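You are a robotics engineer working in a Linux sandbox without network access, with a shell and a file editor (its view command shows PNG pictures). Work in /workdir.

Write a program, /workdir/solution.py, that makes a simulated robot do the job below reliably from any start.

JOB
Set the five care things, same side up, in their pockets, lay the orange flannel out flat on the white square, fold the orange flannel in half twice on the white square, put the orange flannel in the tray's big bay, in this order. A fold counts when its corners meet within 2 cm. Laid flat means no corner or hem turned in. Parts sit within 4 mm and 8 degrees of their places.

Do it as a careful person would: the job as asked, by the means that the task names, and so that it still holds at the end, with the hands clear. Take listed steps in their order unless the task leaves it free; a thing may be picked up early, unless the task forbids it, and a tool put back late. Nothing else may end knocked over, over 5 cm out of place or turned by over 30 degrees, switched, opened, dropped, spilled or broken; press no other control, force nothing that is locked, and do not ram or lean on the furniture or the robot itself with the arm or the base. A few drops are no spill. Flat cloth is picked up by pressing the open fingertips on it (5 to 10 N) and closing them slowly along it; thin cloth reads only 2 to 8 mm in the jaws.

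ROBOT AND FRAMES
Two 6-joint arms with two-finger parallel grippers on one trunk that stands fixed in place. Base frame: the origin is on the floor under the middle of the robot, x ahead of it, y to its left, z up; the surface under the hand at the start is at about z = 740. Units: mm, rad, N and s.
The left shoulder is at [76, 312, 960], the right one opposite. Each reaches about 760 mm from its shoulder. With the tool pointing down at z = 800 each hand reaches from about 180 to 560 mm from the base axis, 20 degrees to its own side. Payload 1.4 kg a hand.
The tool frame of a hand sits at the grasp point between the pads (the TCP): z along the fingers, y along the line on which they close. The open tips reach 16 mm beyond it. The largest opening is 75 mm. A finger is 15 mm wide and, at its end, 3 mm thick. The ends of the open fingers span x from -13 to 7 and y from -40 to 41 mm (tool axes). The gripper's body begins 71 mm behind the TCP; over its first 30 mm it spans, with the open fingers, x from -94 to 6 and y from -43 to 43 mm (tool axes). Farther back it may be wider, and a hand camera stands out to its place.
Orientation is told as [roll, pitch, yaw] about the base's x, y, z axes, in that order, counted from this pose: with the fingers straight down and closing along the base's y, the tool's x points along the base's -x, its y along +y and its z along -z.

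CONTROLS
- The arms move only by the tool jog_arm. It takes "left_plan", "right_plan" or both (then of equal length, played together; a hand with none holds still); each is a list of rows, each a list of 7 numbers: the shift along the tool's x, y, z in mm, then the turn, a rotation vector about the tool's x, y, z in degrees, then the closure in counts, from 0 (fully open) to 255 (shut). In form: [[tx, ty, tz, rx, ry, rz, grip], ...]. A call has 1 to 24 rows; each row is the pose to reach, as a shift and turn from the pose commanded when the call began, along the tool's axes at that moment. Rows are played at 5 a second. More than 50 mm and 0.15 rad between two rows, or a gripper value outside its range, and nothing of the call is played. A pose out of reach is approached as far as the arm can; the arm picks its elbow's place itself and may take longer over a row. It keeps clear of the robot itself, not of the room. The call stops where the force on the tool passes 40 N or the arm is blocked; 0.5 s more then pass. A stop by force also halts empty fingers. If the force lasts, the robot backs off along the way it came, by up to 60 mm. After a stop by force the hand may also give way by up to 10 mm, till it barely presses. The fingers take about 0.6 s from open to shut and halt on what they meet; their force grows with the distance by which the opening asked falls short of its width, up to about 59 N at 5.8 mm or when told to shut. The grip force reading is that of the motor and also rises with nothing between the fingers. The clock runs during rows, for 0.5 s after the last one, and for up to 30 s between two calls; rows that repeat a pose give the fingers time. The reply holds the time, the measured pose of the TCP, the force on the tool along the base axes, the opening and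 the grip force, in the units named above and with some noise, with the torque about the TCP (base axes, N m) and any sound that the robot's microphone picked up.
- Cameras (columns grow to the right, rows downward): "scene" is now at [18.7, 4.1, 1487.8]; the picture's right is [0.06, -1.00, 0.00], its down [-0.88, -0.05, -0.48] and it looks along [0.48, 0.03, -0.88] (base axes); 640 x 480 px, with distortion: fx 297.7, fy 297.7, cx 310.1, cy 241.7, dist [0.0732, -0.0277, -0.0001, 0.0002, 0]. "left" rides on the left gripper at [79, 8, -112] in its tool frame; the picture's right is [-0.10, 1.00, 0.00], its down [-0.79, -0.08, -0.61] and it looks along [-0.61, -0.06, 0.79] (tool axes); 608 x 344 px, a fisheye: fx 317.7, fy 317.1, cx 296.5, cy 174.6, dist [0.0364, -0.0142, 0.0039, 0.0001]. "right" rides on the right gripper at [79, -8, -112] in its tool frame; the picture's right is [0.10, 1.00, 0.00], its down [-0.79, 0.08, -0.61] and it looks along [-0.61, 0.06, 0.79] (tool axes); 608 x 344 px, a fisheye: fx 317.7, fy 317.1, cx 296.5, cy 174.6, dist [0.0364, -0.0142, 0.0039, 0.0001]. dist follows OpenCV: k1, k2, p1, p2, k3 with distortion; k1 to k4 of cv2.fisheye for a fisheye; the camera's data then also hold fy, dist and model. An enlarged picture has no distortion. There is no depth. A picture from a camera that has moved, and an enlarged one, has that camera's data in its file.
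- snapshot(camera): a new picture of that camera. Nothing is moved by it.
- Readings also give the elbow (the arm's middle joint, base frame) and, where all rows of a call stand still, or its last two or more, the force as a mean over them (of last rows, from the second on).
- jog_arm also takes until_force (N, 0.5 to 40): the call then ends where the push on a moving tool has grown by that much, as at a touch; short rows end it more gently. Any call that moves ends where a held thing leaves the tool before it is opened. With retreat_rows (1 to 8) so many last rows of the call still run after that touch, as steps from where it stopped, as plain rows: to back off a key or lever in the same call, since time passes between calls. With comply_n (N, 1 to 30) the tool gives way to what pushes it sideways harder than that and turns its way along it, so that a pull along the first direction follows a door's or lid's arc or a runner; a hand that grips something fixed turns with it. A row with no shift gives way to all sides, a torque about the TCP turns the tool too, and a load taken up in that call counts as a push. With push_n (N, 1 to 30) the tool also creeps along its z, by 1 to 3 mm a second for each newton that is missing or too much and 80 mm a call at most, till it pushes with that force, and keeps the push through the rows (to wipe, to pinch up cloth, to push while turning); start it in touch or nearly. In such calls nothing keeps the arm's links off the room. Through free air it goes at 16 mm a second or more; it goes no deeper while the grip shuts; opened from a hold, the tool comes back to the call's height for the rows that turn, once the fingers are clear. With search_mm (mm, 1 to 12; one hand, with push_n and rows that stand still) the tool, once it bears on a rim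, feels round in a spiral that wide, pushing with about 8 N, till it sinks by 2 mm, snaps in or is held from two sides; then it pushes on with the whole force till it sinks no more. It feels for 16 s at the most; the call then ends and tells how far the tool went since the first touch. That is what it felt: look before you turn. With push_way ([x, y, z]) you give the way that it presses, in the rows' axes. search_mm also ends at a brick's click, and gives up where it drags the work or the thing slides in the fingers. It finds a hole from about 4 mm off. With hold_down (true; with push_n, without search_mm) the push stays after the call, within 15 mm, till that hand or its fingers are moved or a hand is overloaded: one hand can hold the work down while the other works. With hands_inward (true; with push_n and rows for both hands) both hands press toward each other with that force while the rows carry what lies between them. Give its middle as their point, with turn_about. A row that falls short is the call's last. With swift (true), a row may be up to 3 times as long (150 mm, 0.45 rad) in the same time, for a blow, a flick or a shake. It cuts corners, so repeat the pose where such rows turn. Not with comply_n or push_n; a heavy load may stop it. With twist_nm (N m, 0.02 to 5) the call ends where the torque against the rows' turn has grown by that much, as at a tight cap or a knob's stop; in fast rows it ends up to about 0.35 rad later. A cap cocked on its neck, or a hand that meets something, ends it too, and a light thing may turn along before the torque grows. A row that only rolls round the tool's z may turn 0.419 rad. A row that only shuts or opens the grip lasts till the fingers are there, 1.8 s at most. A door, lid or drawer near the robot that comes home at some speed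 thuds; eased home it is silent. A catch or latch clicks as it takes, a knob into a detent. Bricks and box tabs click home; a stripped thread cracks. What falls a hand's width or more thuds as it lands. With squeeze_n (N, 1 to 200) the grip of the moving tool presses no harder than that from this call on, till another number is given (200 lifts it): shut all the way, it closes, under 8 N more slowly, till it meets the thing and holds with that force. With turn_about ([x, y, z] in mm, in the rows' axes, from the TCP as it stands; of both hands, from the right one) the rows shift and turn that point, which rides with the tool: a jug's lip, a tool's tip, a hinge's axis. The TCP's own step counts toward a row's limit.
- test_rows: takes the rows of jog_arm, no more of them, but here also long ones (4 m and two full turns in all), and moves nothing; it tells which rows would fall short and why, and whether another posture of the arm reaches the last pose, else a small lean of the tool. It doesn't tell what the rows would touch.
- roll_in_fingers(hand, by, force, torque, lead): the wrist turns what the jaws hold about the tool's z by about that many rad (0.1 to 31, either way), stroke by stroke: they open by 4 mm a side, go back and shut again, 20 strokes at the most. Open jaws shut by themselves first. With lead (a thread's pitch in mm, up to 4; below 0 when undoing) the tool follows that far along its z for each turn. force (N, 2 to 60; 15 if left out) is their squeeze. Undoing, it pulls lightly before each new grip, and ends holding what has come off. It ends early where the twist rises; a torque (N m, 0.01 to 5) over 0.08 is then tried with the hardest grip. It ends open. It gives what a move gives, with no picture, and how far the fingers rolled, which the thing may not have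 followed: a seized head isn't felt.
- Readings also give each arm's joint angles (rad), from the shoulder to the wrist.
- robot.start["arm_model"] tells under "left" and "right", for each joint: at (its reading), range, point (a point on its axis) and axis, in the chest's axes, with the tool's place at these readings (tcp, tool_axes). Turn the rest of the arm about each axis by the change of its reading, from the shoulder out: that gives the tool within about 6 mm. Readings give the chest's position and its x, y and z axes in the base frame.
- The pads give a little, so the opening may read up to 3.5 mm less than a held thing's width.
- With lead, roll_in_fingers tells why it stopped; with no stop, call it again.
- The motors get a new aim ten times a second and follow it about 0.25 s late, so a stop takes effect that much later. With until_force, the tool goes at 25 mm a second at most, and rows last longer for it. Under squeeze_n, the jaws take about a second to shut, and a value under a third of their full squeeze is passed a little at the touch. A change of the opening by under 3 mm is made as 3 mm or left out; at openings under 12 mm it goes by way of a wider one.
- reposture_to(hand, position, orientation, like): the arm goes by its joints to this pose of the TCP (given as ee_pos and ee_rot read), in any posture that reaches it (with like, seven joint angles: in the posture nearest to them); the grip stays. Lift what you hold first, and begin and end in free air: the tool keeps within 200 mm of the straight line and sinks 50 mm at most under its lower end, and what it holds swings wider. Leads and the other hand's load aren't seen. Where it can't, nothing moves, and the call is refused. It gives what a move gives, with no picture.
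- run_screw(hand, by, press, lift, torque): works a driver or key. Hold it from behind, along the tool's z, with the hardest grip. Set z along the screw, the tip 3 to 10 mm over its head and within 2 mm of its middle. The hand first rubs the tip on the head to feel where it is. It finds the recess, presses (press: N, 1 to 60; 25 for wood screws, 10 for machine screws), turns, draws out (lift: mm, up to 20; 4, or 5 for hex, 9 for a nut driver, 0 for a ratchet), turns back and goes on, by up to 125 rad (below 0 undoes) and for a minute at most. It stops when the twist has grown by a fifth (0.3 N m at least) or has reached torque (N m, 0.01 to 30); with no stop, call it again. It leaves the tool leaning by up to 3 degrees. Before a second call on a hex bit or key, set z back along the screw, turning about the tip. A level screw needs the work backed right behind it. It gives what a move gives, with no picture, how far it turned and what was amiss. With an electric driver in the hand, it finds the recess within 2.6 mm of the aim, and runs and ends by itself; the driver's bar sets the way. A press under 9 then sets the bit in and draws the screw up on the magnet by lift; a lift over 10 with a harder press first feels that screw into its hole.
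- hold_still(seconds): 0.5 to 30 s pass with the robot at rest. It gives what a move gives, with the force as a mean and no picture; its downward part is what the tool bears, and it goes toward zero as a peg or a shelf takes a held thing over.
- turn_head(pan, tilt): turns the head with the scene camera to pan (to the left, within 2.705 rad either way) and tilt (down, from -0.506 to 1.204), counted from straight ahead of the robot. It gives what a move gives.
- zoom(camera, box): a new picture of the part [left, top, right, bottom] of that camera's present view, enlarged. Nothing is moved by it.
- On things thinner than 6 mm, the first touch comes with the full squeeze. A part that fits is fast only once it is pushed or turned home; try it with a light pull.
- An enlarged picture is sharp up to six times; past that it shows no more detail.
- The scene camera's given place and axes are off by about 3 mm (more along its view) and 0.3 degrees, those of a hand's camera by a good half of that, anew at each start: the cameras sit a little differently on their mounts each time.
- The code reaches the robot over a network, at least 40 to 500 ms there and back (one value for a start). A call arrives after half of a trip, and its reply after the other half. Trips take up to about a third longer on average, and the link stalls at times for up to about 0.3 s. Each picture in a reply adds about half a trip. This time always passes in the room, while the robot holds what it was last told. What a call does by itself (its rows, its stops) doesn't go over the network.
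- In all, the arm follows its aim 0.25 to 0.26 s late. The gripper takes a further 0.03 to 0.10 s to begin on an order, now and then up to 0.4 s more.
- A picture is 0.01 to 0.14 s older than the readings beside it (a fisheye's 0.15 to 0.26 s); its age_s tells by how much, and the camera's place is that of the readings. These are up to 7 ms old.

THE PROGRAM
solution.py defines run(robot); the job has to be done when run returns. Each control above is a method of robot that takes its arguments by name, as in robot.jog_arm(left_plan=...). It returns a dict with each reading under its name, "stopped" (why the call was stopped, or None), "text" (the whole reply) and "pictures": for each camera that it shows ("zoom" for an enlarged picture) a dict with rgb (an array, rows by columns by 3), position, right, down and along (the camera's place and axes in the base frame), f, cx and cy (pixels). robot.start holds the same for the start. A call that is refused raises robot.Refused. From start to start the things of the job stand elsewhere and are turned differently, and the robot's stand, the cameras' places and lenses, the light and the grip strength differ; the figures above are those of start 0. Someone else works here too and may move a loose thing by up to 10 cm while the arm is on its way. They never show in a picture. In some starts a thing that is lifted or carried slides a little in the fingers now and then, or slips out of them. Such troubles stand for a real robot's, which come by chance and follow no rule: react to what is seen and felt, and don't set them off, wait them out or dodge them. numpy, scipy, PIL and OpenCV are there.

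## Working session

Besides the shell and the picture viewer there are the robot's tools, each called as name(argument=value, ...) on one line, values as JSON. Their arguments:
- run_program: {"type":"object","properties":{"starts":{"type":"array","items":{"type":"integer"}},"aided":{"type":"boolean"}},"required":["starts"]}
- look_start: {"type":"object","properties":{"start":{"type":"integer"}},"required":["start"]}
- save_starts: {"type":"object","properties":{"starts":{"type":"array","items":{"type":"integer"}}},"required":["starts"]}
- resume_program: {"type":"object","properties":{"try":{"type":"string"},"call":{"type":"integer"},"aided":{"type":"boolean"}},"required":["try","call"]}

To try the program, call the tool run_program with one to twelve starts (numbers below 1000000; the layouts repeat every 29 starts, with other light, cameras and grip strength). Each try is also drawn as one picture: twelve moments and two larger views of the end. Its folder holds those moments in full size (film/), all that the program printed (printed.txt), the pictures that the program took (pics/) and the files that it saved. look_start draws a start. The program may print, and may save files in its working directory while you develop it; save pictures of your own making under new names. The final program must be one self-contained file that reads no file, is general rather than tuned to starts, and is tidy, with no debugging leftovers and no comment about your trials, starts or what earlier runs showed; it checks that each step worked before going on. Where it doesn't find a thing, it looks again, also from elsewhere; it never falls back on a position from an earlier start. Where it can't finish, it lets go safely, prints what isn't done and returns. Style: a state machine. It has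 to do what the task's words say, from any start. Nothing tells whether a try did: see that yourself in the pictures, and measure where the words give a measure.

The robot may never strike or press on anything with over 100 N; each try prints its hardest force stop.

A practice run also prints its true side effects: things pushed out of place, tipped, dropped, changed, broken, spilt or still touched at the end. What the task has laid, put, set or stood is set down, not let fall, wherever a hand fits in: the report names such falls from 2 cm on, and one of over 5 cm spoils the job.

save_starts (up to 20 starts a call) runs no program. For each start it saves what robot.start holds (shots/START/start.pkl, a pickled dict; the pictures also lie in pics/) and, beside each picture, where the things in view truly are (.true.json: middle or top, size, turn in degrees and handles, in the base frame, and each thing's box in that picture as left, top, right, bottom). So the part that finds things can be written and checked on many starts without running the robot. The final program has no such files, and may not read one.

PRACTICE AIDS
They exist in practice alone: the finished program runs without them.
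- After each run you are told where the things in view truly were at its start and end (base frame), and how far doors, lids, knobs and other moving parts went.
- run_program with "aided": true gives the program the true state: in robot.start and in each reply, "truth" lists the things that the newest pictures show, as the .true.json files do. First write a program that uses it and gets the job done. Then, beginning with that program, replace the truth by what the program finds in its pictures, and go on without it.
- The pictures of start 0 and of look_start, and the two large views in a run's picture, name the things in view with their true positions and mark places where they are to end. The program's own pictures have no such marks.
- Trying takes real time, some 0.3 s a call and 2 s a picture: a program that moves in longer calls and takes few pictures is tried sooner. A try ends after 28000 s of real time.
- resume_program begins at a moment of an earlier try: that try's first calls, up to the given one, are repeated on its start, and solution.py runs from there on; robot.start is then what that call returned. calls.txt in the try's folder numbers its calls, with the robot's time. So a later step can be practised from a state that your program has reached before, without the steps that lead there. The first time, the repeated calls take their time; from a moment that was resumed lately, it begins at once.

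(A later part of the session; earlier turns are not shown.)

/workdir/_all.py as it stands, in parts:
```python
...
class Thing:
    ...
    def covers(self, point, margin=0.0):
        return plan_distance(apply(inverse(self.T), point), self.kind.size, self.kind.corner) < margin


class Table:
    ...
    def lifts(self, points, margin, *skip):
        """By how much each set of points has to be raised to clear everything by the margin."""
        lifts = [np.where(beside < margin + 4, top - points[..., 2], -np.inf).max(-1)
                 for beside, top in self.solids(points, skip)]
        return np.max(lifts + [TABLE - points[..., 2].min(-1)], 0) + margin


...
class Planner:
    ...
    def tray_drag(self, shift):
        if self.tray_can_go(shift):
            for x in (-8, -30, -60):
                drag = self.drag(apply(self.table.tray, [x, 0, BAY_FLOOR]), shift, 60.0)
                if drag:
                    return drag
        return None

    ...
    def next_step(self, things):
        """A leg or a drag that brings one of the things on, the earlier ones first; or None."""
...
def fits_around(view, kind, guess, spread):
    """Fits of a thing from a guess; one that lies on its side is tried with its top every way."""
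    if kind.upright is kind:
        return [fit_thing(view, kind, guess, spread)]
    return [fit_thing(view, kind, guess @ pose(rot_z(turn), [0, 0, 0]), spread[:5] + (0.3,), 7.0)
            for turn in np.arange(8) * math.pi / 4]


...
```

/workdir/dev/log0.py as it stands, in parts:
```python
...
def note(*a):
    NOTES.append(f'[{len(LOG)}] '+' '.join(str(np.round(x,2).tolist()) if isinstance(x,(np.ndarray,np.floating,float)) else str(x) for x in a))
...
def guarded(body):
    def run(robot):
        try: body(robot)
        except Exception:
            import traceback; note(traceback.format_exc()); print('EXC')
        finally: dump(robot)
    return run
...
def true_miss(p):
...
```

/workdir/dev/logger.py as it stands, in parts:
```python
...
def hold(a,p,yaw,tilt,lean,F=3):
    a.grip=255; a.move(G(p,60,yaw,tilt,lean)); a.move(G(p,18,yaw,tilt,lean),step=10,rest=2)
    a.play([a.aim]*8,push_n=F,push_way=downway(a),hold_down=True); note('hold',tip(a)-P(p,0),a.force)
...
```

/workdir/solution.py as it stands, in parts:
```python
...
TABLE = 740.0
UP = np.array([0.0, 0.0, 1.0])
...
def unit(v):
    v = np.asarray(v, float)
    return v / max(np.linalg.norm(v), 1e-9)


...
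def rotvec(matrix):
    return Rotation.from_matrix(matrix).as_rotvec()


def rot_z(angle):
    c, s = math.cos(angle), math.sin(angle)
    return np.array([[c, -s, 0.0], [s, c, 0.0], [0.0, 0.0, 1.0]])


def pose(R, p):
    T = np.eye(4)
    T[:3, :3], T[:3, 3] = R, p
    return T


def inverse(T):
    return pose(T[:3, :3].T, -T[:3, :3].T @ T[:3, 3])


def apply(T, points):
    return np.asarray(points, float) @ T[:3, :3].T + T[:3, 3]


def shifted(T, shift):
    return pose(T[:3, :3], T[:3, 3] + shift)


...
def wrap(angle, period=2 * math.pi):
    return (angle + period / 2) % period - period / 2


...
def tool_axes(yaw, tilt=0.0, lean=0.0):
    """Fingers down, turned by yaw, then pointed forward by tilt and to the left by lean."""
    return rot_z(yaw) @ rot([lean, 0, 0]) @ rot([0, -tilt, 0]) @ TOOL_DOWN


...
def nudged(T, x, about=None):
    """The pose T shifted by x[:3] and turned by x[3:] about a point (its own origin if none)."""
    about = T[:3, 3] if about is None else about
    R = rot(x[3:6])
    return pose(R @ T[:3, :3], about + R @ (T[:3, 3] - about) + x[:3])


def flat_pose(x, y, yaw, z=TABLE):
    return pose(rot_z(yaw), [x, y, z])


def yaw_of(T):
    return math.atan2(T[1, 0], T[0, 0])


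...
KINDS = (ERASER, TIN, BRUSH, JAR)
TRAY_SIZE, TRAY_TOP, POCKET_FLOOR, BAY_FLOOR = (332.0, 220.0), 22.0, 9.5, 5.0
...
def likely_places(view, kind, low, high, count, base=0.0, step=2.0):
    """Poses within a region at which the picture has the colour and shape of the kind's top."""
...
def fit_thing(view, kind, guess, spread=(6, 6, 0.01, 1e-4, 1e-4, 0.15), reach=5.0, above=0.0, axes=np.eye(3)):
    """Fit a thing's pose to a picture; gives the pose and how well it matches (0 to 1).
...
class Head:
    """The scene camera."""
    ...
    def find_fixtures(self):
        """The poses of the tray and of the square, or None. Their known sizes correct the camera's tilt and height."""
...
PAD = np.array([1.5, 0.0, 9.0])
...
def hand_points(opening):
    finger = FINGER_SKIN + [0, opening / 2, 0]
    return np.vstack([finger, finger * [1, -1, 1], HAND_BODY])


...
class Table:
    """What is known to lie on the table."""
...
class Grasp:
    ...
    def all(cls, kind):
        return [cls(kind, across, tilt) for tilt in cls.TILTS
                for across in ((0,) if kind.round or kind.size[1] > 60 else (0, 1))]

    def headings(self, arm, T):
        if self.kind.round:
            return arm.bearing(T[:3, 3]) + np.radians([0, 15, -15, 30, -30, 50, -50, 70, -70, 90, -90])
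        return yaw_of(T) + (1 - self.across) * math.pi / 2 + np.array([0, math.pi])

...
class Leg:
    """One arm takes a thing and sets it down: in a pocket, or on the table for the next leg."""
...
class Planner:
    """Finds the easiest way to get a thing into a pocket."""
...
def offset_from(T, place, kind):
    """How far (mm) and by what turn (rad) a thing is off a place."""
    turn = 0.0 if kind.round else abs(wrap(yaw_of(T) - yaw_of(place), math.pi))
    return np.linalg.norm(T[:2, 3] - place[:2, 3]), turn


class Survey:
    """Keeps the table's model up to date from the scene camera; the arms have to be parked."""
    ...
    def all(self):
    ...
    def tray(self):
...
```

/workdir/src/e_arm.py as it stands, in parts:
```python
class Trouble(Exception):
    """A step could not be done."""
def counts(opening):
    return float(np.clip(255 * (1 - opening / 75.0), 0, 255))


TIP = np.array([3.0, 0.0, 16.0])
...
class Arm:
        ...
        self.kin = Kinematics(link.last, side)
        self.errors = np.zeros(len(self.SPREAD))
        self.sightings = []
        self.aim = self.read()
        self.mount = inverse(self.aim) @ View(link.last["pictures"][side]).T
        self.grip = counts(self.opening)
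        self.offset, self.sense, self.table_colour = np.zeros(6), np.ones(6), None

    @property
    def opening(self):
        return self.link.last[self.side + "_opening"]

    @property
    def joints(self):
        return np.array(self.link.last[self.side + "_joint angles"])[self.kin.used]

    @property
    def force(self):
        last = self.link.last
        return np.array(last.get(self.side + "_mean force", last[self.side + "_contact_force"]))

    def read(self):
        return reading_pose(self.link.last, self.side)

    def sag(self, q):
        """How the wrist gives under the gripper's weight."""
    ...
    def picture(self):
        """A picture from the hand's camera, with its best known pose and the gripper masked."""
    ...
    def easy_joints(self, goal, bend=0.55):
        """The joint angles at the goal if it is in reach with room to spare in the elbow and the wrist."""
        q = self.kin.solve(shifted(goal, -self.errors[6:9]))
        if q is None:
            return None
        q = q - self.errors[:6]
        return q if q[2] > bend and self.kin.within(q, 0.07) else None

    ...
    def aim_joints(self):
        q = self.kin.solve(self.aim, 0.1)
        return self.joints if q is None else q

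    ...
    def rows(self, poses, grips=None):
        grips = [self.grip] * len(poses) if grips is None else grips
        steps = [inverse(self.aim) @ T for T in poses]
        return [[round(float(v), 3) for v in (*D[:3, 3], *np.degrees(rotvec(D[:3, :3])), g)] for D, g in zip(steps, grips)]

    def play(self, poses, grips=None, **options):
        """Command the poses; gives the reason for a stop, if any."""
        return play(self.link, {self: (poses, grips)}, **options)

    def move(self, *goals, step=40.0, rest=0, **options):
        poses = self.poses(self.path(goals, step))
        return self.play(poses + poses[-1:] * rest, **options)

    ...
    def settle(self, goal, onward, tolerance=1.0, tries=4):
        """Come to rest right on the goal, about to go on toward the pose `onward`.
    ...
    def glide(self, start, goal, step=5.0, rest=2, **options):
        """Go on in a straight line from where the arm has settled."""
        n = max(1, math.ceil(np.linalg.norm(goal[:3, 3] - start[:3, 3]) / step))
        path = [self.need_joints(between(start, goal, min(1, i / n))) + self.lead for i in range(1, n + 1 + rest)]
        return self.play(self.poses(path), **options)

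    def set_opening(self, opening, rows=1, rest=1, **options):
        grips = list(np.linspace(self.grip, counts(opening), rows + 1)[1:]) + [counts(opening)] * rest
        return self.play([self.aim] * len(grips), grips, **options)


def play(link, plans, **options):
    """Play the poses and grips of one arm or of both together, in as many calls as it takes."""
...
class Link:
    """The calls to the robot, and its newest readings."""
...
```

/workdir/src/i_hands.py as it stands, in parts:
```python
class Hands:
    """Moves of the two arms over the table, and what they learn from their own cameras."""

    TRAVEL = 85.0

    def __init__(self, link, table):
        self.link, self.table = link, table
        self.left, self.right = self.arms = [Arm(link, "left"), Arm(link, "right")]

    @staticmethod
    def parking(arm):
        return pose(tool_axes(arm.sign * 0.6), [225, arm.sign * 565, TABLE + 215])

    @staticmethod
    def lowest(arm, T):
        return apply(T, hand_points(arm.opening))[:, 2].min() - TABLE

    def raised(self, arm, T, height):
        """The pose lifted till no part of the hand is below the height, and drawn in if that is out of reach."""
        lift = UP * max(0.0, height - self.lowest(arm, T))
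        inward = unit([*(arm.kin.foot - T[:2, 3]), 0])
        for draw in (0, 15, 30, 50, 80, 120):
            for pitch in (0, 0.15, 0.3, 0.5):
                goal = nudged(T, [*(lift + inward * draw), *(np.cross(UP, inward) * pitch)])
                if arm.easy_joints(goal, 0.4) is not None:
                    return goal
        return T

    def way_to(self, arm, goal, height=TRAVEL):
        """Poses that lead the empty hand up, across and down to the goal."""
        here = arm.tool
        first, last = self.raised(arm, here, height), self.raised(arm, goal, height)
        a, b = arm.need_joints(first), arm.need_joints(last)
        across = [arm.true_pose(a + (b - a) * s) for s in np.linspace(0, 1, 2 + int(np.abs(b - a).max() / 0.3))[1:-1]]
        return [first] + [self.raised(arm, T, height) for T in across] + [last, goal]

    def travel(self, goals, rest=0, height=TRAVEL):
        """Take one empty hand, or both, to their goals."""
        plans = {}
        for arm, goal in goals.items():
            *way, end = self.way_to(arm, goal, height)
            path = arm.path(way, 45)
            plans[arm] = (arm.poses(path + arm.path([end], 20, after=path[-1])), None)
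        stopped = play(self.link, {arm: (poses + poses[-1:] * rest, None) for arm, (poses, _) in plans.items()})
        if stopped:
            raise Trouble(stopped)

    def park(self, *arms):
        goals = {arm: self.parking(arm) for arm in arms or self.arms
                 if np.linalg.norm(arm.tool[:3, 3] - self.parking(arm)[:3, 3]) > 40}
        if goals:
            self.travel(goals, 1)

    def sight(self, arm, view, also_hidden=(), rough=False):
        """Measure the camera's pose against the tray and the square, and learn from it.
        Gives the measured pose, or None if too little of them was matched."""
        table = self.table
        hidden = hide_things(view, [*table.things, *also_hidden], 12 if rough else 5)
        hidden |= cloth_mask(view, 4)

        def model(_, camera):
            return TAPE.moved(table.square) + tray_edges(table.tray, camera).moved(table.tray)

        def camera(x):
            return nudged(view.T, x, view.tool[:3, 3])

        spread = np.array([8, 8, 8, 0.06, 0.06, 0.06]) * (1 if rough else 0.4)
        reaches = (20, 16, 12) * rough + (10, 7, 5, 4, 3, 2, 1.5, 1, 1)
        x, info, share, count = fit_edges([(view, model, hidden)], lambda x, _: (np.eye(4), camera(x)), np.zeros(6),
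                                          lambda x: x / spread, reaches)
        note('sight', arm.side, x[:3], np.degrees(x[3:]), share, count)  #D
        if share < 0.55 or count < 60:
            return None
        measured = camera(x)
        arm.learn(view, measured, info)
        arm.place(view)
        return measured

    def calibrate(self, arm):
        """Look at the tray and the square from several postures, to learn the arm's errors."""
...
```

```bash
cd /workdir && sed -n '49,56p;71,84p;99,103p;122,126p;144,147p;161,162p;192,193p;241p;288,301p;363,366p;389,395p;430,446p' dev/logger.py; echo ......; sed -n '490,557p' dev/logger.py
```

```text
def together(link,goals,step=30,rest=0,grips=None,**o):
    n=max(len(a.path(g,step)) for a,g in goals.items())
    plans={}
    for a,g in goals.items():
        k=max(1,math.ceil(n/len(g)))
        ps=[a.kin.forward(q) for q in a.path(g,step,k)]
        plans[a]=(ps+ps[-1:]*rest,None)
    return play(link,plans,**o)
    def drag(s,strokes,push=4,opening=8):
        tilt={a:a.least_tilt([P(p,0),P(q,0)],y) for a,(p,q,y) in strokes.items()}
        G=lambda a,k,z:tips_at(P(strokes[a][k],z),strokes[a][2],tilt[a])
        for a in strokes: a.grip=counts(opening)
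        together(s.link,{a:[G(a,0,70)] for a in strokes},step=45)
        together(s.link,{a:[G(a,0,5)] for a in strokes},step=15,rest=2)
        play(s.link,{a:([a.aim]*6,None) for a in strokes},push_n=push)
        together(s.link,{a:[G(a,1,tip(a)[2]-TABLE)] for a in strokes},step=8,rest=3,push_n=push)
        for a in strokes: st(a,'drag')
        together(s.link,{a:[tips_at(tip(a)+[0,0,70],strokes[a][2],tilt[a])] for a in strokes},step=15)
    def flatten(s):
        C=s.look(); u=unit(C[3]-C[0]); w=np.cross(u,UP); L,R=s.L,s.R
        s.drag({L:(C[3]-18*u+18*w,s.sq+[-107,107,0],0),R:(C[0]+18*u+18*w,s.sq+[-107,-107,0],.4)})
        park(L,R)
def flat2(b):
    L,R=b.L,b.R
    b.flatten(); C=b.look()
    m=C.mean(0); ins=lambda i,d:C[i]+unit(m-C[i])*d
    b.drag({L:(ins(2,45),ins(2,25),-0.6),R:(ins(0,45),ins(0,20),0.9)}); park(L,R); return b.look()
def carry(link,goals,**o):
    for _ in range(3):
        r=together(link,goals,**o)
        if not r: return
        note('STOP',r[:80]); return
D=math.radians
def G(p,z,yaw,tilt=0,lean=0):
    Rm=tool_axes(yaw,tilt,lean); return pose(Rm,np.array([p[0],p[1],TABLE+z])-Rm@TIP)
def dirv(a): return np.array([math.cos(a),math.sin(a),0])
def release(b,arms,rel=30):
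    play(b.link,{a:([a.aim]*6,list(np.linspace(255,counts(rel),4))+[counts(rel)]*2) for a in arms})
def downway(a): return (a.aim[:3,:3].T@-UP).round(3).tolist()
def lowered(T,d): return pose(T[:3,:3],T[:3,3]-UP*d)
ARC=((0,1),(.22,.92),(.44,.77),(.66,.53),(.85,.26),(1,0))
def outline(v,z=741.):
    m=(features(v)[...,0]>0.17).astype(np.uint8)
    hid=getattr(v,'hidden',None)
    if hid is not None: m[hid>0]=0
    cs=cv2.findContours(m,cv2.RETR_EXTERNAL,cv2.CHAIN_APPROX_NONE)[0]
    c=np.vstack([c[:,0] for c in cs if len(c)>80]).astype(float)
    keep=v.inside(c,3)
    if hid is not None: keep&=sample(cv2.dilate(hid,np.ones((7,7),np.uint8)),c)==0
    return v.on_plane(c[keep],z)
def edge_near(v,p,out,half=38,z=741.):
    Q=outline(v,z)-p; t=np.cross(out,UP); s,d=Q@t,Q@out
    k=(np.abs(s)<half)&(np.abs(d)<30)
    c=np.polyfit(s[k],d[k],1); note('edge',c,int(k.sum()),np.std(d[k]-np.polyval(c,s[k])))
    return p+out*c[1], unit(out-t*c[0])
def strip_frame(C):
    r,l=(C[0]+C[1])/2,(C[2]+C[3])/2; u=unit((l-r)*[1,1,0]); return P((r+l)/2,0),u,np.cross(u,UP),np.linalg.norm(l-r)/2
def frame_at(p,z,y):
    z=unit(z); y=unit(y-z*(y@z)); Rm=np.stack([np.cross(y,z),y,z],1); return pose(Rm,p-Rm@TIP)
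def pinch1(a,p,yaw,t,op=55,F=7,rows=16,lean=0):
    a.grip=counts(op); a.move(G(p,50,yaw,t,lean)); a.move(G(p,12,yaw,t,lean),step=10,rest=3)
    T=pose(a.aim[:3,:3],a.aim[:3,3]+(P(p,0)-tip(a))*[.8,.8,0]); o=dict(push_n=F,push_way=downway(a))
    a.play([T]*7,**o); note('pressed',a.side,tip(a)-P(p,0),a.force,a.link.last[a.side+'_ft_torque'],'dz',a.tool[2,1]*op)
    r=a.play([a.aim]*(rows+4),[counts(op)]*2+list(np.linspace(counts(op),255,rows))+[255]*2,**o)
    if r: note('stop',a.opening); a.play([a.aim]*6,list(np.linspace(counts(a.opening),255,4))+[255]*2,**o)
    note('pinched',tip(a)-P(p,0),a.opening)
def fold1k(b,C,op=55,ins=15,phi=85,length=122,stretch=5,run=150,cx=400,F=10,lean=45,keep=True):
    L,R,link=b.L,b.R,b.link
    r,l=(C[0]+C[1])/2,(C[2]+C[3])/2; u=unit((l-r)*[1,1,0]); a=math.atan2(u[1],u[0]); m=(r+l)/2; h=np.linalg.norm(l-r)/2-ins
    sg={R:-1,L:1}
    t={R:R.least_tilt([P(m-h*u,z) for z in (0,135)],a,least=.25),L:-.1}
    pinch1(R,m-h*u,a,t[R],op,F); C=b.look(); l=(C[2]+C[3])/2
    pinch1(L,l-(ins+4)*u,a,t[L],op,F); C=b.look()
    note('lengths',[round(np.linalg.norm((C[i]-tip(k))[:2])) for i,k in ((0,R),(1,R),(2,L),(3,L))])
    h=np.linalg.norm(tip(L)-tip(R))/2; m=(tip(L)+tip(R))/2
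    def at(k,c,ang,z,tilt,le=0):
        p=c+sg[k]*(h+stretch/2)*dirv(ang); return G(p,z,ang,tilt,least_lean(k,p,z,ang,tilt,-1) if k is R else min(-le,least_lean(k,p,z,ang,tilt,-1)))
    carry(link,{k:[at(k,m,a,150,t[k])] for k in sg},step=14,rest=1)
    phi=D(phi); w=dirv(phi-math.pi/2); end=P([cx,b.sq[1]],0); top=end+w*run; t1={R:.25,L:0}
    carry(link,{k:[at(k,m+(top-m)*s,a+(phi-a)*s,150,t[k]+(t1[k]-t[k])*s) for s in np.linspace(.2,1,5)] for k in sg},step=14,rest=4)
    carry(link,{k:[at(k,top-w*run*s,phi,8+(length+3-8)*z,t1[k],D(lean)*s) for s,z in ARC] for k in sg},step=10,rest=2)
    release(b,[R]); R.move(at(R,end-w*10,phi,60,t1[R]),step=10)
    park(R); C=b.look(); u=dirv(phi); note('gaps1 u,w',np.array([[d@u,d@w] for d in (C[1]-C[0],C[2]-C[3])]).round()); return C
......
    C=b.look(); gaps('held',C,-dirv(beta)); b.snap(L)
    b.extra=(-dirv(beta),-way); checkpoint(b,'held')
    release(b,[R],20); R.move(pose(R.tool[:3,:3],R.tool[:3,3]+way*45+UP*15),step=10); R.move(pose(R.tool[:3,:3],R.tool[:3,3]+way*30+UP*80)); park(R)
    p=P(tip(L),0); L.move(G(p+way*delta,14,beta,t,0),step=10,rest=2); C=b.look(); gaps('moved',C,-dirv(beta))
    release(b,[L],30); L.move(G(p+way*(delta+10),70,beta,t,0),step=10); park(L); C=b.look(); gaps('gaps2',C,-dirv(beta)); return C
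def pinchb(b,spots,t,op=55,F=10,rows=16):
    link=b.link
    for a in spots: a.grip=counts(op)
    together(link,{a:[G(p,60,y,t)] for a,(p,y) in spots.items()},step=45)
    together(link,{a:[G(p,13,y,t)] for a,(p,y) in spots.items()},step=10,rest=3)
    T={a:pose(a.aim[:3,:3],a.aim[:3,3]+(P(p,0)-tip(a))*[.8,.8,0]) for a,(p,y) in spots.items()}
    o=dict(push_n=F,push_way=downway(b.R))
    play(link,{a:([T[a]]*7,None) for a in spots},**o)
    for a,(p,y) in spots.items(): note('pressed',a.side,tip(a)-P(p,0),a.force,'dz',a.tool[2,1]*op)
    r=play(link,{a:([a.aim]*(rows+4),[counts(op)]*2+list(np.linspace(counts(op),255,rows))+[255]*2) for a in spots},**o)
    for _ in range(2):
        if r: note('stop',[a.opening for a in spots]); r=play(link,{a:([a.aim]*6,list(np.linspace(counts(a.opening),255,4))+[255]*2) for a in spots},**o)
    for a,(p,y) in spots.items(): note('pinched',tip(a)-P(p,0),a.opening)
def scoop(p,z,heading,dep,op,s):
    """lower fingertip at p,z; tool heading, depression dep; s: sign of tool y that is the upper finger"""
    h=dirv(heading); zt=h*math.cos(dep)-UP*math.sin(dep); up=h*math.sin(dep)+UP*math.cos(dep)
    return frame_at(P(p,z)+up*op/2,zt,s*up)
def zip_page(b,C,ins=22,hem=48,op=24,dep=45,z=5,over=0,endlean=10,slack=3,rel=True):
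    A,link=b.L,b.link
    m,u,w,h=strip_frame(C); aw=math.atan2(w[1],w[0]); dep=D(dep)
    s=np.sign(A.tool[:3,1]@(w+UP)); p0=P(tip(A),0)
    corner=P((C[2]+C[3])/2,0); p1=corner-u*ins+w*((p0-corner)@w); p2=corner-u*ins-w*hem
    ps=[A.kin.forward(A.joints_for(scoop(p0,z,aw,dep,o,s))) for o in np.linspace(3,op,4)]
    A.play(ps+ps[-1:],[counts(o) for o in np.linspace(3,op,4)]+[counts(op)])
    A.move(*[scoop(p0+(p1-p0)*k,z,aw-k*math.pi/2,dep,op,s) for k in np.linspace(0,1,5)[1:]],step=16,rest=1); b.look(); b.snap(A)
    A.move(scoop(p2,z,aw-math.pi/2,dep,op,s),step=6,rest=2); C=b.look(); b.snap(A); note('after zip',C[2]-C[3],P((C[2]+C[3])/2,0)-corner)
    ps=[A.kin.forward(A.joints_for(scoop(p2,z,aw-math.pi/2,dep,o,s))) for o in np.linspace(op,3,5)]
    A.play(ps+ps[-1:]*2,[counts(o) for o in np.linspace(op,0,5)]+[255]*2); note('clamp',A.opening); C=b.look(); b.snap(A)
    checkpoint(b,'zip'); return turn_page(b,C,s,over=over,endlean=endlean,slack=slack,rel=rel)
def turn_page(b,C,s,over=0,endlean=10,slack=3,rel=True,side=0):
    A=b.L; m,u,w,h=strip_frame(C); d=-u; p=P(tip(A),0); r=(m-p)@d; c=p+d*r; ad=math.atan2(d[1],d[0]); note('r',r,h,(m-p)@w)
    def at(k):
        th=k*math.pi; rr=r-slack*math.sin(th)
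        return scoop(c-d*rr*math.cos(th)+(d*over+w*side)*k,6+6*k+rr*math.sin(th),ad,D(45+(45+endlean)*min(1,k*1.3)),3,s)
    k0=0
    for k in (.5,1):
        A.move(*[at(x) for x in np.arange(k,k0+.01,-.0625)[::-1]],step=14,rest=2); k0=k; C=b.look()
    b.snap(A); gaps('held',C,d); b.extra=(d,w)
    if rel:
        release(b,[A],16); T=A.tool
        A.move(pose(T[:3,:3],T[:3,3]+d*30+UP*22),step=8); A.move(pose(T[:3,:3],T[:3,3]+d*20+UP*90)); park(A); C=b.look(); gaps('gaps2',C,d)
    return C
def hold(a,p,yaw,tilt,lean,F=3):
    a.grip=255; a.move(G(p,60,yaw,tilt,lean)); a.move(G(p,18,yaw,tilt,lean),step=10,rest=2)
    a.play([a.aim]*8,push_n=F,push_way=downway(a),hold_down=True); note('hold',tip(a)-P(p,0),a.force)
def unhold(a):
    T=a.tool; a.move(lowered(T,-25),step=8); a.move(lowered(T,-80)); park(a)
def under(b,edge,h,op=40,dep=42,z=3,depth=25,s=1,rise=0):
    A=b.R; ah=math.atan2(h[1],h[0]); dep=D(dep); A.grip=counts(op)
    A.move(scoop(edge-h*20,60,ah,dep,op,s)); A.move(scoop(edge-h*18,10,ah,dep,op,s),step=10,rest=2)
    A.move(scoop(edge-h*15,z,ah,dep,op,s),step=4,rest=2); note('low',A.force,tip(A))
    for k in (.4,1):
        A.move(scoop(edge+h*depth*k,z+rise*(k<1),ah,dep,op,s),step=4,rest=2); C=b.look(); b.snap(A)
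    ps=[A.kin.forward(A.joints_for(scoop(edge+h*depth,z,ah,dep,o,s))) for o in np.linspace(op,5,7)]
    A.play(ps+ps[-1:]*2,[counts(o) for o in np.linspace(op,0,7)]+[255]*2); note('clamp',A.opening); C=b.look(); b.snap(A); gaps('clamped',C,h)
def to_bay(b,bay,head,s=-1,dep=62,lift=135,run=110,inset=38,endz=16,hang=115):
    A=b.R; bay=P(bay,0); z0=A.tool[:3,2]; h0=math.atan2(z0[1],z0[0]); p=P(tip(A),0); h=dirv(head); dep=D(dep)
    A.move(scoop(p+dirv(h0)*5,40,h0,D(48),4,s),scoop(p+dirv(h0)*30,90,h0,D(52),4,s),scoop(p+dirv(h0)*40,lift,h0,D(52),4,s),step=12,rest=2); C=b.look(); gaps('hang',C,dirv(h0)); note('z',C[:,2])
    q=bay-h*inset
    A.move(scoop(q+h*run,lift+10,head,D(48),4,s),step=20,rest=4); C=b.look(bay); gaps('hang',C,h); note('at',(C-tip(A))@h,C[:,2])
    A.move(*[scoop(q+h*run*(1-k),endz+(hang-endz)*z,head,D(48)+(dep-D(48))*k,4,s) for k,z in ARC],step=10,rest=2); C=b.look(bay); gaps('held',C,h)
    release(b,[A],22); T=A.tool
    A.move(pose(T[:3,:3],T[:3,3]-h*22+UP*24),step=8); A.move(pose(T[:3,:3],T[:3,3]-h*30+UP*90)); park(A); C=b.look(bay); gaps('gaps3',C,h); return C
```

```bash
cd /workdir && cat > src/j_porter.py <<'EOF'
class Porter:
    """Carries out one leg: takes a thing, carries it and leaves it."""

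    SQUEEZE, MARGIN = 15, 14.0

    def __init__(self, hands, leg):
        self.hands, self.table, self.leg = hands, hands.table, leg
        self.arm, self.thing, self.kind = leg.arm, leg.thing, leg.thing.kind
        self.grasp, self.heading, self.origin, self.hold = leg.grasps[0], leg.headings[0], leg.thing.T, None

    def spot(self, expected, search):
        """The thing's pose as the hand's camera sees it, or None."""
        view, base = self.arm.picture(), expected[2, 3] - TABLE
        lean = 0.15 if base > 8 else 0.012
        spread = (6, 6, 3, lean, lean, 0.15)
        fits = [fit_thing(view, self.kind, expected, spread)]
        if search and fits[0][1] < 0.85:
            for guess in likely_places(view, self.kind, expected[:2, 3] - 150, expected[:2, 3] + 150, 2, base):
                fits += fits_around(view, self.kind, guess, spread)
        others = [thing for thing in self.table.things if thing is not self.thing]
        fits = [(T, match) for T, match in fits if not any(other.covers(T[:3, 3], 8) for other in others)]
        T, match = max(fits, key=lambda fit: fit[1], default=(None, 0))
        note('spot', self.kind.name, T is not None and (T[:3, 3] - expected[:3, 3]).round(1), match)  #D
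        return T if match > 0.55 else None

    def take(self):
        """Close the jaws on the thing. False if it stands elsewhere by now, so that the leg has to be planned anew."""
        arm, grasp, T = self.arm, self.grasp, self.thing.T
        self.thing.sure = False
        arm.grip = counts(grasp.width + grasp.SPARE_TO_TAKE)
        away = grasp.tool(T, self.heading, grasp.BACK, 10)
        self.hands.travel({arm: away})
        arm.settle(away, grasp.tool(T, self.heading), 4.0, 1)
        seen = self.spot(T, True)
        if seen is None:
            raise Trouble(f"the {self.kind.name} is not where it was")
        off, turn = offset_from(seen, T, self.kind)
        if off > 14 or turn > 0.2:
            self.thing.T = flat_pose(*seen[:2, 3], yaw_of(seen), T[2, 3])
            return False
        self.heading += 0 if self.kind.round else wrap(yaw_of(seen) - yaw_of(T), math.pi)
        near, tool = grasp.tool(seen, self.heading, grasp.BACK * 0.7, 4), grasp.tool(seen, self.heading)
        arm.settle(near, tool, 2.0, 3)
        seen = self.spot(seen, False)
        if seen is None or np.linalg.norm(grasp.tool(seen, self.heading)[:3, 3] - tool[:3, 3]) > 6:
            raise Trouble(f"the {self.kind.name} has moved")
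        tool = grasp.tool(seen, self.heading)
        arm.glide(near, tool, until_force=14)
        note('at grasp', (inverse(tool) @ arm.tool)[:3, 3], self.hands.link.last['stopped'])  #D
        if np.linalg.norm(arm.tool[:3, 3] - tool[:3, 3]) > 6:
            raise Trouble(f"the fingers did not get round the {self.kind.name}")
        arm.set_opening(0, 3, 5, squeeze_n=self.SQUEEZE)
        self.hold = inverse(arm.tool) @ seen
        self.hold[1, 3] = 0
        if not self.kind.round:
            side = self.hold[:3, grasp.across]
            self.hold = nudged(self.hold, [0, 0, 0, *np.cross(side, [0, np.sign(side[1]), 0])], PAD)
        note('closed', arm.opening, self.hands.link.last[arm.side + '_grasp_force'], self.hold[:3, 3])  #D
        self.check_grip()
        return True

    def holding(self):
        return self.hold is not None and -6 < self.arm.opening - self.grasp.width < 3

    def check_grip(self, stopped=None):
        if not self.holding():
            raise Trouble(f"the {self.kind.name} is not in the jaws")
        if stopped:
            raise Trouble(stopped)

    def polar(self, T, heading, tilt):
        bearing = self.arm.bearing(T[:3, 3])
        return np.array([np.linalg.norm(T[:2, 3] - self.arm.kin.foot), bearing, wrap(heading - bearing), tilt])

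    def route(self, first, last, bulge):
        """A way between two polar poses, swung out by the bulge and no higher than need be, with its cost."""
        arm, way = self.arm, []
        length = np.abs(last - first) @ [1, (first[0] + last[0]) / 2, 120, 160] + abs(bulge)
        for s in np.linspace(0, 1, 3 + int(length / 28)):
            radius, bearing, roll, tilt = first + s * (last - first) + [bulge * math.sin(math.pi * s), 0, 0, 0]
            way.append(pose(tool_axes(bearing + roll, tilt), [*(arm.kin.foot + radius * rot_z(bearing)[:2, 0]), TABLE]))
        load = apply(self.hold, np.vstack([self.kind.hull, self.kind.hull * [1, 0.33, 1]]))
        points = np.array([apply(T, np.vstack([load, hand_points(self.grasp.width)])) for T in way])
        under = TABLE - points[:, :len(load), 2].min(1)
        heights = self.table.lifts(points, self.MARGIN, self.thing) - under
        heights[0] = max(heights[0], arm.tool[2, 3] - TABLE - under[0] + 8)
        heights[-1] = max(heights[-1], self.hover() + 6)
        heights = ndimage.maximum_filter1d(heights, 5, mode="nearest")
        way = [shifted(T, UP * h) for T, h in zip(way, heights + under)]
        if any(arm.easy_joints(T, 0.4) is None for T in way):
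            return math.inf, bulge, way
        return (1 + (heights / 25) ** 2).sum(), bulge, way

    def carry(self):
        """Carry the thing to just over its goal, round what stands in the way rather than high over it."""
        arm, leg = self.arm, self.leg
        first = self.polar(arm.tool, self.heading, self.grasp.tilt)
        last = self.polar(leg.grasps[1].tool(leg.goal, leg.headings[1]), leg.headings[1], leg.grasps[1].tilt)
        cost, _, way = min(self.route(first, last, bulge) for bulge in (0, -50, 50, -100, 100, -160))
        note('carry', cost, _, np.array([T[2, 3] - TABLE for T in way]).round())  #D
        self.check_grip(arm.move(way[0], step=12, lead=arm.offset))
        self.check_grip(arm.move(*way[1:], step=35, rest=3, lead=arm.offset))
        self.heading, self.grasp = leg.headings[1], leg.grasps[1]
        if self.kind is not self.grasp.kind:
            self.hold = self.hold @ self.kind.own
            self.kind = self.thing.kind = self.grasp.kind

    def hover(self):
        return TRAY_TOP + 8 if self.leg.pocket else 14.0 + self.leg.goal[2, 3] - TABLE

    def look_at_load(self):
        """Measure how the thing sits in the jaws, and where its goal lies as this arm reckons."""
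        arm, view = self.arm, self.arm.picture()
        expected = view.tool @ self.hold
        T, match = fit_thing(view, self.kind, expected, (4, 1, 4, 0.02, 0.08, 0.03), axes=view.tool[:3, :3])
        if match < 0.5:
            T, match = self.search_jaws(view, T, match)
        if match > 0.4:
            self.hold = inverse(view.tool) @ self.likeliest(view, T, expected)
        note('load', match, (inverse(view.tool) @ T)[:3, 3] - self.hold[:3, 3], self.hold[:3, 3], np.degrees(rotvec(T[:3, :3] @ expected[:3, :3].T)))  #D
        self.thing.T, goal = view.tool @ self.hold, self.leg.goal
        if self.leg.pocket:
            camera = self.hands.sight(arm, view)
            if camera is None:
                raise Trouble("the tray is not where it was")
            goal = view.T @ inverse(camera) @ goal
        self.thing.T = view.tool @ self.hold
        turn = yaw_of(inverse(goal) @ self.thing.T)
        return goal @ pose(rot_z(turn if self.kind.round else turn - wrap(turn, math.pi)), [0, 0, 0])

    def likeliest(self, view, seen, expected):
        """The picture tells the direction to the thing well, but not its distance. Take the distance that
        lets it have slid downward, if at all; and take small turns for noise."""
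        middle = [0, 0, self.grasp.height]
        point, ray = apply(seen, middle), unit(apply(seen, middle) - view.T[:3, 3])
        weight = np.array([1, 1, 0.15])
        point = point - ray * (weight * ray @ (point - apply(expected, middle))) / (weight * ray @ ray)
        turned = np.linalg.norm(np.cross(seen[:3, 2], expected[:3, 2])) > 0.06
        R = seen[:3, :3] if turned else expected[:3, :3]
        return pose(R, point - R @ middle)

    def search_jaws(self, view, T, match):
        for slide in ((0, 0, 8), (8, 0, 0), (-8, 0, 0), (0, 0, 15)):
            for pivot in (0, 0.25, -0.25):
                guess = view.tool @ nudged(self.hold, [*slide, 0, pivot, 0], PAD)
                fit = fit_thing(view, self.kind, guess, (5, 1, 5, 0.02, 0.15, 0.03), axes=view.tool[:3, :3])
                T, match = fit if fit[1] > match else (T, match)
                if match > 0.7:
                    return T, match
        return T, match

    def tool_over(self, goal, height):
        return goal @ pose(np.eye(3), [0, 0, height]) @ inverse(self.hold)

    def aim(self):
        """Bring the thing to rest just over its goal; gives the goal and the height over it."""
        above = self.hover() - (self.leg.goal[2, 3] - TABLE)
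        goal = self.look_at_load()
        for _ in range(4):
            self.arm.settle(self.tool_over(goal, above), self.tool_over(goal, 0), 1.0 if self.leg.pocket else 4.0, 4)
            self.check_grip()
            if not self.leg.pocket:
                break
            goal = self.look_at_load()
            miss = inverse(goal) @ self.thing.T
            note('aim', miss[:3, 3], np.degrees(rotvec(miss[:3, :3])), 'tray', (inverse(self.leg.goal)[:3, :3] @ goal[:3, :3] @ miss[:3, 3]).round(1), true_miss(self))  #D
            if np.linalg.norm(miss[:2, 3]) + 40 * np.linalg.norm(rotvec(miss[:3, :3])) < 1.8:
                break
        return goal, above

    def lower(self):
        """Set the thing down on its goal; if it bears on a pocket's rim, lift it and aim anew."""
        arm = self.arm
        for _ in range(5):
            goal, above = self.aim()
            arm.glide(self.tool_over(goal, above), self.tool_over(goal, -2 if self.leg.pocket else -7), 4, until_force=7)
            self.check_grip()
            left = (inverse(goal) @ arm.tool @ self.hold)[2, 3]
            note('lowered', (inverse(goal) @ arm.tool @ self.hold)[:3, 3], self.hands.link.last['stopped'], arm.force)  #D
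            if not self.leg.pocket or left < 5:
                return
            ray = unit(self.hold[:3, 3] - arm.mount[:3, 3])
            error = np.clip(TRAY_TOP - POCKET_FLOOR - 0.5 - left, -4, 4)
            self.hold = shifted(self.hold, ray * error / min(-0.5, arm.tool[2, :3] @ ray))
            self.check_grip(arm.move(self.tool_over(goal, above + 1), step=10, rest=3, lead=arm.offset))
        raise Trouble(f"the {self.kind.name} does not go into its pocket")

    def let_go(self):
        self.thing.T, self.thing.pocket, self.hold = self.leg.goal, self.leg.pocket, None
        self.arm.set_opening(self.grasp.width + self.grasp.SPARE_TO_LEAVE, 3, 1)
        self.hands.back_off(self.arm, self.grasp.BACK)

    def give_up(self):
        """End the leg safely. A thing that is still in the jaws is set down, back where it stood if that can be."""
        arm = self.arm
        if self.hold is not None:
            arm.set_opening(0, 1, 4)
        if not self.holding():
            arm.set_opening(max(arm.opening, min(75.0, arm.opening + 10) if arm.opening > 8 else 0), 2)
            self.hands.back_off(arm, 30)
            return
        try:
            if self.leg.pocket:
                self.leg = Leg(0, arm, self.thing, (self.grasp,) * 2, self.leg.headings[:1] * 2, self.origin, None)
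            self.carry()
            self.lower()
        except Trouble:
            arm.play(arm.poses([arm.joints]) + [shifted(arm.read(), -UP * d) for d in range(5, 90, 5)], until_force=8)
        self.let_go()
EOF
python3 - <<'EOF'
import re
p='/workdir/src/e_arm.py'; s=open(p).read()
s=s.replace('''    def move(self, *goals, step=40.0, rest=0, **options):
        poses = self.poses(self.path(goals, step))
''','''    def move(self, *goals, step=40.0, rest=0, lead=0.0, **options):
        path = self.path(goals, step, after=self.aim_joints() - lead)
        poses = self.poses([q + lead for q in path])
''')
s=s.replace('''    def read(self):
        return reading_pose''','''    @property
    def tip(self):
        return apply(self.tool, TIP)

    def down(self):
        """The way down, in the axes of the next call's rows."""
        return (-self.aim[2, :3]).round(4).tolist()

    def read(self):
        return reading_pose''')
open(p,'w').write(s)
p='/workdir/src/i_hands.py'; s=open(p).read()
s=s.replace('''    def sight(self, arm''','''    @staticmethod
    def back_off(arm, length):
        """Draw the fingers back along themselves, and a little up."""
        arm.play([shifted(arm.aim, (UP * 10 - arm.aim[:3, 2] * length) * s) for s in np.linspace(0.25, 1, 4)])

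    def together(self, ways, step, rest=0, **options):
        """Move the hands through their goals in step with each other; gives the reason for a stop, if any."""
        count = max(math.ceil(len(arm.path(way, step)) / len(way)) for arm, way in ways.items())
        plans = {arm: arm.poses(arm.path(way, step, count)) for arm, way in ways.items()}
        return play(self.link, {arm: (poses + poses[-1:] * rest, None) for arm, poses in plans.items()}, **options)

    def press(self, tools, force):
        """Take the hands to just over these poses and press their fingertips down. Gives the options that keep the push."""
        self.travel({arm: shifted(tool, UP * 12) for arm, tool in tools.items()}, 3)
        options = dict(push_n=force, push_way=unit(np.mean([arm.down() for arm in tools], 0)).round(4).tolist())
        aims = {arm: shifted(arm.aim, (tool[:3, 3] - arm.tool[:3, 3]) * [0.8, 0.8, 0]) for arm, tool in tools.items()}
        stopped = play(self.link, {arm: ([aim] * 8, None) for arm, aim in aims.items()}, **options)
        note('pressed', stopped, *[(arm.tip - apply(tool, TIP), arm.force) for arm, tool in tools.items()])  #D
        if stopped:
            raise Trouble(stopped)
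        return options

    def draw(self, drags, force):
        """Press with the fingertips of one hand or of both, draw them along the table and lift them."""
        for drag in drags:
            drag.arm.grip = counts(drag.opening)
        options = self.press({drag.arm: drag.tool for drag in drags}, force)
        ends = {drag.arm: shifted(drag.tool, drag.shift + UP * (drag.arm.tool[2, 3] - drag.tool[2, 3])) for drag in drags}
        stopped = self.together({arm: [end] for arm, end in ends.items()}, 8, 3, **options)
        note('drawn', stopped, *[(arm.tool[:3, 3] - end[:3, 3], arm.force) for arm, end in ends.items()])  #D
        play(self.link, {arm: ([shifted(arm.aim, UP * h) for h in (6, 16, 28)], None) for arm in ends})

    def sight(self, arm''')
open(p,'w').write(s)
EOF
cat > src/z_main.py <<'EOF'
class Job:
    """The state machine. Each state is a method that gives the next state, or None at the end."""

    LIMITS = {"find": 4, "plan": 60, "troubles": 14}

    def __init__(self, robot):
        self.link = Link(robot)
        self.head, self.hands = Head(self.link), Hands(self.link, None)
        self.table = self.survey = self.step = self.tray_home = None
        self.counts, self.drawn = {}, np.zeros(3)
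        self.steps = ["set the care things in their pockets", "lay the flannel out flat", "fold the flannel once",
                      "fold the flannel again", "put the flannel in the bay"]

    def count(self, what, limit, complaint):
        self.counts[what] = self.counts.get(what, 0) + 1
        if self.counts[what] > limit:
            raise Stuck(complaint)

    def run(self):
        state = self.find
        while state:
            note('STATE', state.__name__, self.link.last['time_s'])  #D
            try:
                state = state()
            except Stuck as reason:
                print(f"Not done: {'; '.join(self.steps)} ({reason}).")
                state = None

    def find(self):
        self.count("find", 3, "the tray or the square is not to be found")
        self.hands.park()
        fixtures = self.head.find_fixtures()
        if fixtures is None:
            return self.find
        self.table = self.hands.table = Table(*fixtures)
        self.survey = Survey(self.head, self.table)
        self.survey.all()
        for arm in self.hands.arms:
            self.hands.calibrate(arm)
        return self.plan

    def look(self):
        self.hands.park()
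        self.survey.all()
        return self.plan

    def plan(self):
        self.count("plan", 45, "too many tries")
        things = [thing for thing in self.table.things if not thing.pocket]
        if not things:
            if len(self.table.things) == sum(len(kind.pockets) for kind in KINDS):
                return self.put_tray_back
            self.count("missing", 3, "a care thing is not to be found")
            return self.look
        things.sort(key=lambda thing: KINDS.index(thing.kind.upright))
        self.step = Planner(self.table, self.hands.arms).next_step(things)
        if self.step is None:
            self.count("no way", 2, "a care thing is out of reach")
            return self.look
        self.hands.park(*[arm for arm in self.hands.arms if arm is not self.step.arm])
        return self.carry if isinstance(self.step, Leg) else self.drag

    def carry(self):
        leg = self.step
        note('LEG', leg.thing.kind.name, leg.arm.side, leg.grasps[0].tilt, leg.grasps[0].across, leg.pocket, leg.thing.T[:2, 3], leg.goal[:2, 3], leg.cost)  #D
        porter = Porter(self.hands, leg)
        try:
            if not porter.take():
                return self.plan
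            porter.carry()
            porter.lower()
            porter.let_go()
        except Trouble as trouble:
            note('TROUBLE', trouble)  #D
            porter.give_up()
            return self.look
        return self.look if leg.pocket else self.plan

    def drag(self):
        drag, before = self.step, self.table.tray[:3, 3]
        note('DRAG', drag.thing and drag.thing.kind.name, drag.arm.side, drag.tool[:3, 3], drag.tool[:3, 2], drag.shift)  #D
        self.hands.draw([drag], 4 if drag.thing else 6)
        for thing in self.table.things:
            if thing is drag.thing or (drag.thing is None and thing.pocket):
                thing.T, thing.sure = shifted(thing.T, drag.shift), False
        if drag.thing is None:
            self.table.tray = shifted(self.table.tray, drag.shift)
        self.look()
        if drag.thing is None:
            self.drawn += self.table.tray[:3, 3] - before
        return self.plan

    def put_tray_back(self):
        if np.linalg.norm(self.drawn) > 25:
            self.step = Planner(self.table, self.hands.arms).tray_drag(-self.drawn)
            if self.step:
                return self.drag
            note('CANNOT RESTORE', self.drawn)  #D
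        self.steps.pop(0)
        return None


class Stuck(Exception):
    """The job can't be finished."""


def run(robot):
    Job(robot).run()
EOF
cat > dev/main.py <<'EOF'
run=guarded(run)
EOF
cat dev/mk.sh dev/n.sh; dev/mk.sh dev/log0.py src/z_main.py dev/main.py && python3 -c "import ast;ast.parse(open('solution.py').read())"
```

```text
#!/bin/bash
cd /workdir; (for f in src/[a-y]_*.py; do cat $f; echo; echo; done; for f in "$@"; do cat $f; echo; done) > solution.py
python3 -m py_compile solution.py
#!/bin/bash
# n.sh run-glob include-regex [n]
for d in /workdir/runs/$1*/; do echo "== $(basename $d)"; grep -E "$2" $d/notes.txt | sed 's/, /,/g' | cut -c1-${4:-135} | tail -${3:-60}; done
```

run_program(starts=[10,13,4,8], aided=true)

```text
start 10: the program ran to its end; ended at 992 s after 458 calls; force stops 0; side effects: none; picture: runs/041_start10/film.png
truly, at the start (base frame, mm): wooden care tray middle [470.0, -234.0, 751.0], turned -2.0 degrees; small wax tin middle [578.0, 304.0, 753.0], turned 6.0 degrees; crepe eraser middle [598.0, -394.0, 754.0], turned 88.0 degrees; small wax tin middle [396.0, -542.0, 753.0], turned 74.0 degrees; cream jar middle [652.0, 352.0, 764.0], turned -18.0 degrees; welt brush middle [452.0, 435.0, 758.0], turned -118.0 degrees; orange flannel middle [541.0, 135.0, 749.0], its own corners [[448.0, 49.0, 741.0], [583.0, -20.0, 743.0], [638.0, 222.0, 741.0], [496.0, 286.0, 741.0]], 57% lying open; white square top [397.0, 130.0, 740.0], turned -90.0 degrees; tray's big bay top [404.0, -232.0, 745.0], turned -2.0 degrees
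truly, at the end (base frame, mm): wooden care tray middle [460.0, -235.0, 751.0], turned -2.0 degrees; small wax tin middle [526.0, -170.0, 762.0], turned -142.0 degrees; crepe eraser middle [594.0, -172.0, 763.0], turned -2.0 degrees; small wax tin middle [523.0, -306.0, 762.0], turned 109.0 degrees; cream jar middle [652.0, 352.0, 764.0], turned -18.0 degrees; welt brush middle [452.0, 435.0, 758.0], turned -118.0 degrees; orange flannel middle [541.0, 135.0, 749.0], its own corners [[448.0, 49.0, 741.0], [583.0, -20.0, 743.0], [638.0, 222.0, 741.0], [496.0, 286.0, 741.0]], 57% lying open; white square top [397.0, 130.0, 740.0], turned -90.0 degrees; tray's big bay top [394.0, -232.0, 745.0], turned -2.0 degrees
Not done: set the care things in their pockets; lay the flannel out flat; fold the flannel once; fold the flannel again; put the flannel in the bay (too many tries).

start 13: the program ran to its end; ended at 1312 s after 487 calls; force stops 0; side effects: none; picture: runs/041_start13/film.png
truly, at the start (base frame, mm): wooden care tray middle [493.0, -165.0, 751.0], turned -156.0 degrees; small wax tin middle [672.0, 387.0, 753.0], turned 102.0 degrees; crepe eraser middle [744.0, -374.0, 754.0], turned 64.0 degrees; small wax tin middle [438.0, -421.0, 753.0], turned -173.0 degrees; cream jar middle [372.0, 411.0, 764.0], turned 15.0 degrees; welt brush middle [428.0, 522.0, 758.0], turned -73.0 degrees; orange flannel middle [541.0, 185.0, 749.0], its own corners [[448.0, 99.0, 741.0], [583.0, 30.0, 743.0], [638.0, 272.0, 741.0], [496.0, 336.0, 741.0]], 57% lying open; white square top [397.0, 180.0, 740.0], turned -90.0 degrees; tray's big bay top [554.0, -138.0, 745.0], turned -156.0 degrees
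truly, at the end (base frame, mm): wooden care tray middle [493.0, -165.0, 751.0], turned -156.0 degrees; small wax tin middle [672.0, 387.0, 753.0], turned 102.0 degrees; crepe eraser middle [755.0, -379.0, 754.0], turned 65.0 degrees; small wax tin middle [438.0, -421.0, 753.0], turned -173.0 degrees; cream jar middle [372.0, 411.0, 764.0], turned 15.0 degrees; welt brush middle [428.0, 522.0, 758.0], turned -73.0 degrees; orange flannel middle [541.0, 185.0, 749.0], its own corners [[448.0, 99.0, 741.0], [583.0, 30.0, 743.0], [638.0, 272.0, 741.0], [496.0, 336.0, 741.0]], 57% lying open; white square top [397.0, 180.0, 740.0], turned -90.0 degrees; tray's big bay top [553.0, -138.0, 745.0], turned -156.0 degrees
Not done: set the care things in their pockets; lay the flannel out flat; fold the flannel once; fold the flannel again; put the flannel in the bay (too many tries).

start 4: the program ran to its end; ended at 1020 s after 607 calls; force stops 0; side effects: none; picture: runs/041_start4/film.png
truly, at the start (base frame, mm): wooden care tray middle [354.0, -139.0, 751.0], turned 3.0 degrees; small wax tin middle [333.0, 392.0, 753.0], turned 168.0 degrees; crepe eraser middle [528.0, -440.0, 754.0], turned -10.0 degrees; small wax tin middle [594.0, -219.0, 753.0], turned 47.0 degrees; cream jar middle [470.0, 468.0, 764.0], turned 61.0 degrees; welt brush middle [637.0, 397.0, 758.0], turned 140.0 degrees; orange flannel middle [491.0, 135.0, 749.0], its own corners [[398.0, 49.0, 741.0], [533.0, -20.0, 743.0], [588.0, 222.0, 741.0], [446.0, 286.0, 741.0]], 57% lying open; white square top [347.0, 130.0, 740.0], turned -90.0 degrees; tray's big bay top [288.0, -142.0, 745.0], turned 3.0 degrees
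truly, at the end (base frame, mm): wooden care tray middle [354.0, -139.0, 751.0], turned 3.0 degrees; small wax tin middle [417.0, -67.0, 762.0], turned 103.0 degrees; crepe eraser middle [482.0, -64.0, 763.0], turned 3.0 degrees; small wax tin middle [684.0, -227.0, 753.0], turned 50.0 degrees; cream jar middle [470.0, 468.0, 764.0], turned 61.0 degrees; welt brush middle [637.0, 397.0, 758.0], turned 140.0 degrees; orange flannel middle [491.0, 135.0, 749.0], its own corners [[398.0, 49.0, 741.0], [533.0, -20.0, 743.0], [588.0, 222.0, 741.0], [446.0, 286.0, 741.0]], 57% lying open; white square top [347.0, 130.0, 740.0], turned -90.0 degrees; tray's big bay top [288.0, -142.0, 745.0], turned 3.0 degrees
Not done: set the care things in their pockets; lay the flannel out flat; fold the flannel once; fold the flannel again; put the flannel in the bay (too many tries).

start 8: the program ran to its end; ended at 403 s after 206 calls; force stops 0; side effects: none; picture: runs/041_start8/film.png
truly, at the start (base frame, mm): wooden care tray middle [505.0, -206.0, 751.0], turned 168.0 degrees; small wax tin middle [583.0, 397.0, 753.0], turned 116.0 degrees; crepe eraser middle [529.0, -412.0, 754.0], turned -75.0 degrees; small wax tin middle [338.0, -497.0, 753.0], turned 34.0 degrees; cream jar middle [456.0, 401.0, 764.0], turned -63.0 degrees; welt brush middle [264.0, 368.0, 758.0], turned -24.0 degrees; orange flannel middle [491.0, 135.0, 749.0], its own corners [[398.0, 49.0, 741.0], [533.0, -20.0, 743.0], [588.0, 222.0, 741.0], [446.0, 286.0, 741.0]], 57% lying open; white square top [347.0, 130.0, 740.0], turned -90.0 degrees; tray's big bay top [570.0, -219.0, 745.0], turned 168.0 degrees
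truly, at the end (base frame, mm): wooden care tray middle [504.0, -208.0, 751.0], turned 162.0 degrees; small wax tin middle [461.0, -124.0, 762.0], turned 25.0 degrees; crepe eraser middle [354.0, -234.0, 763.0], turned -17.0 degrees; small wax tin middle [419.0, -255.0, 762.0], turned 70.0 degrees; cream jar middle [441.0, -189.0, 773.0], turned -167.0 degrees; welt brush middle [388.0, -133.0, 767.0], turned -18.0 degrees; orange flannel middle [491.0, 134.0, 749.0], its own corners [[398.0, 49.0, 741.0], [533.0, -20.0, 743.0], [588.0, 222.0, 741.0], [448.0, 285.0, 741.0]], 57% lying open; white square top [347.0, 130.0, 740.0], turned -90.0 degrees; tray's big bay top [567.0, -228.0, 745.0], turned 162.0 degrees
```

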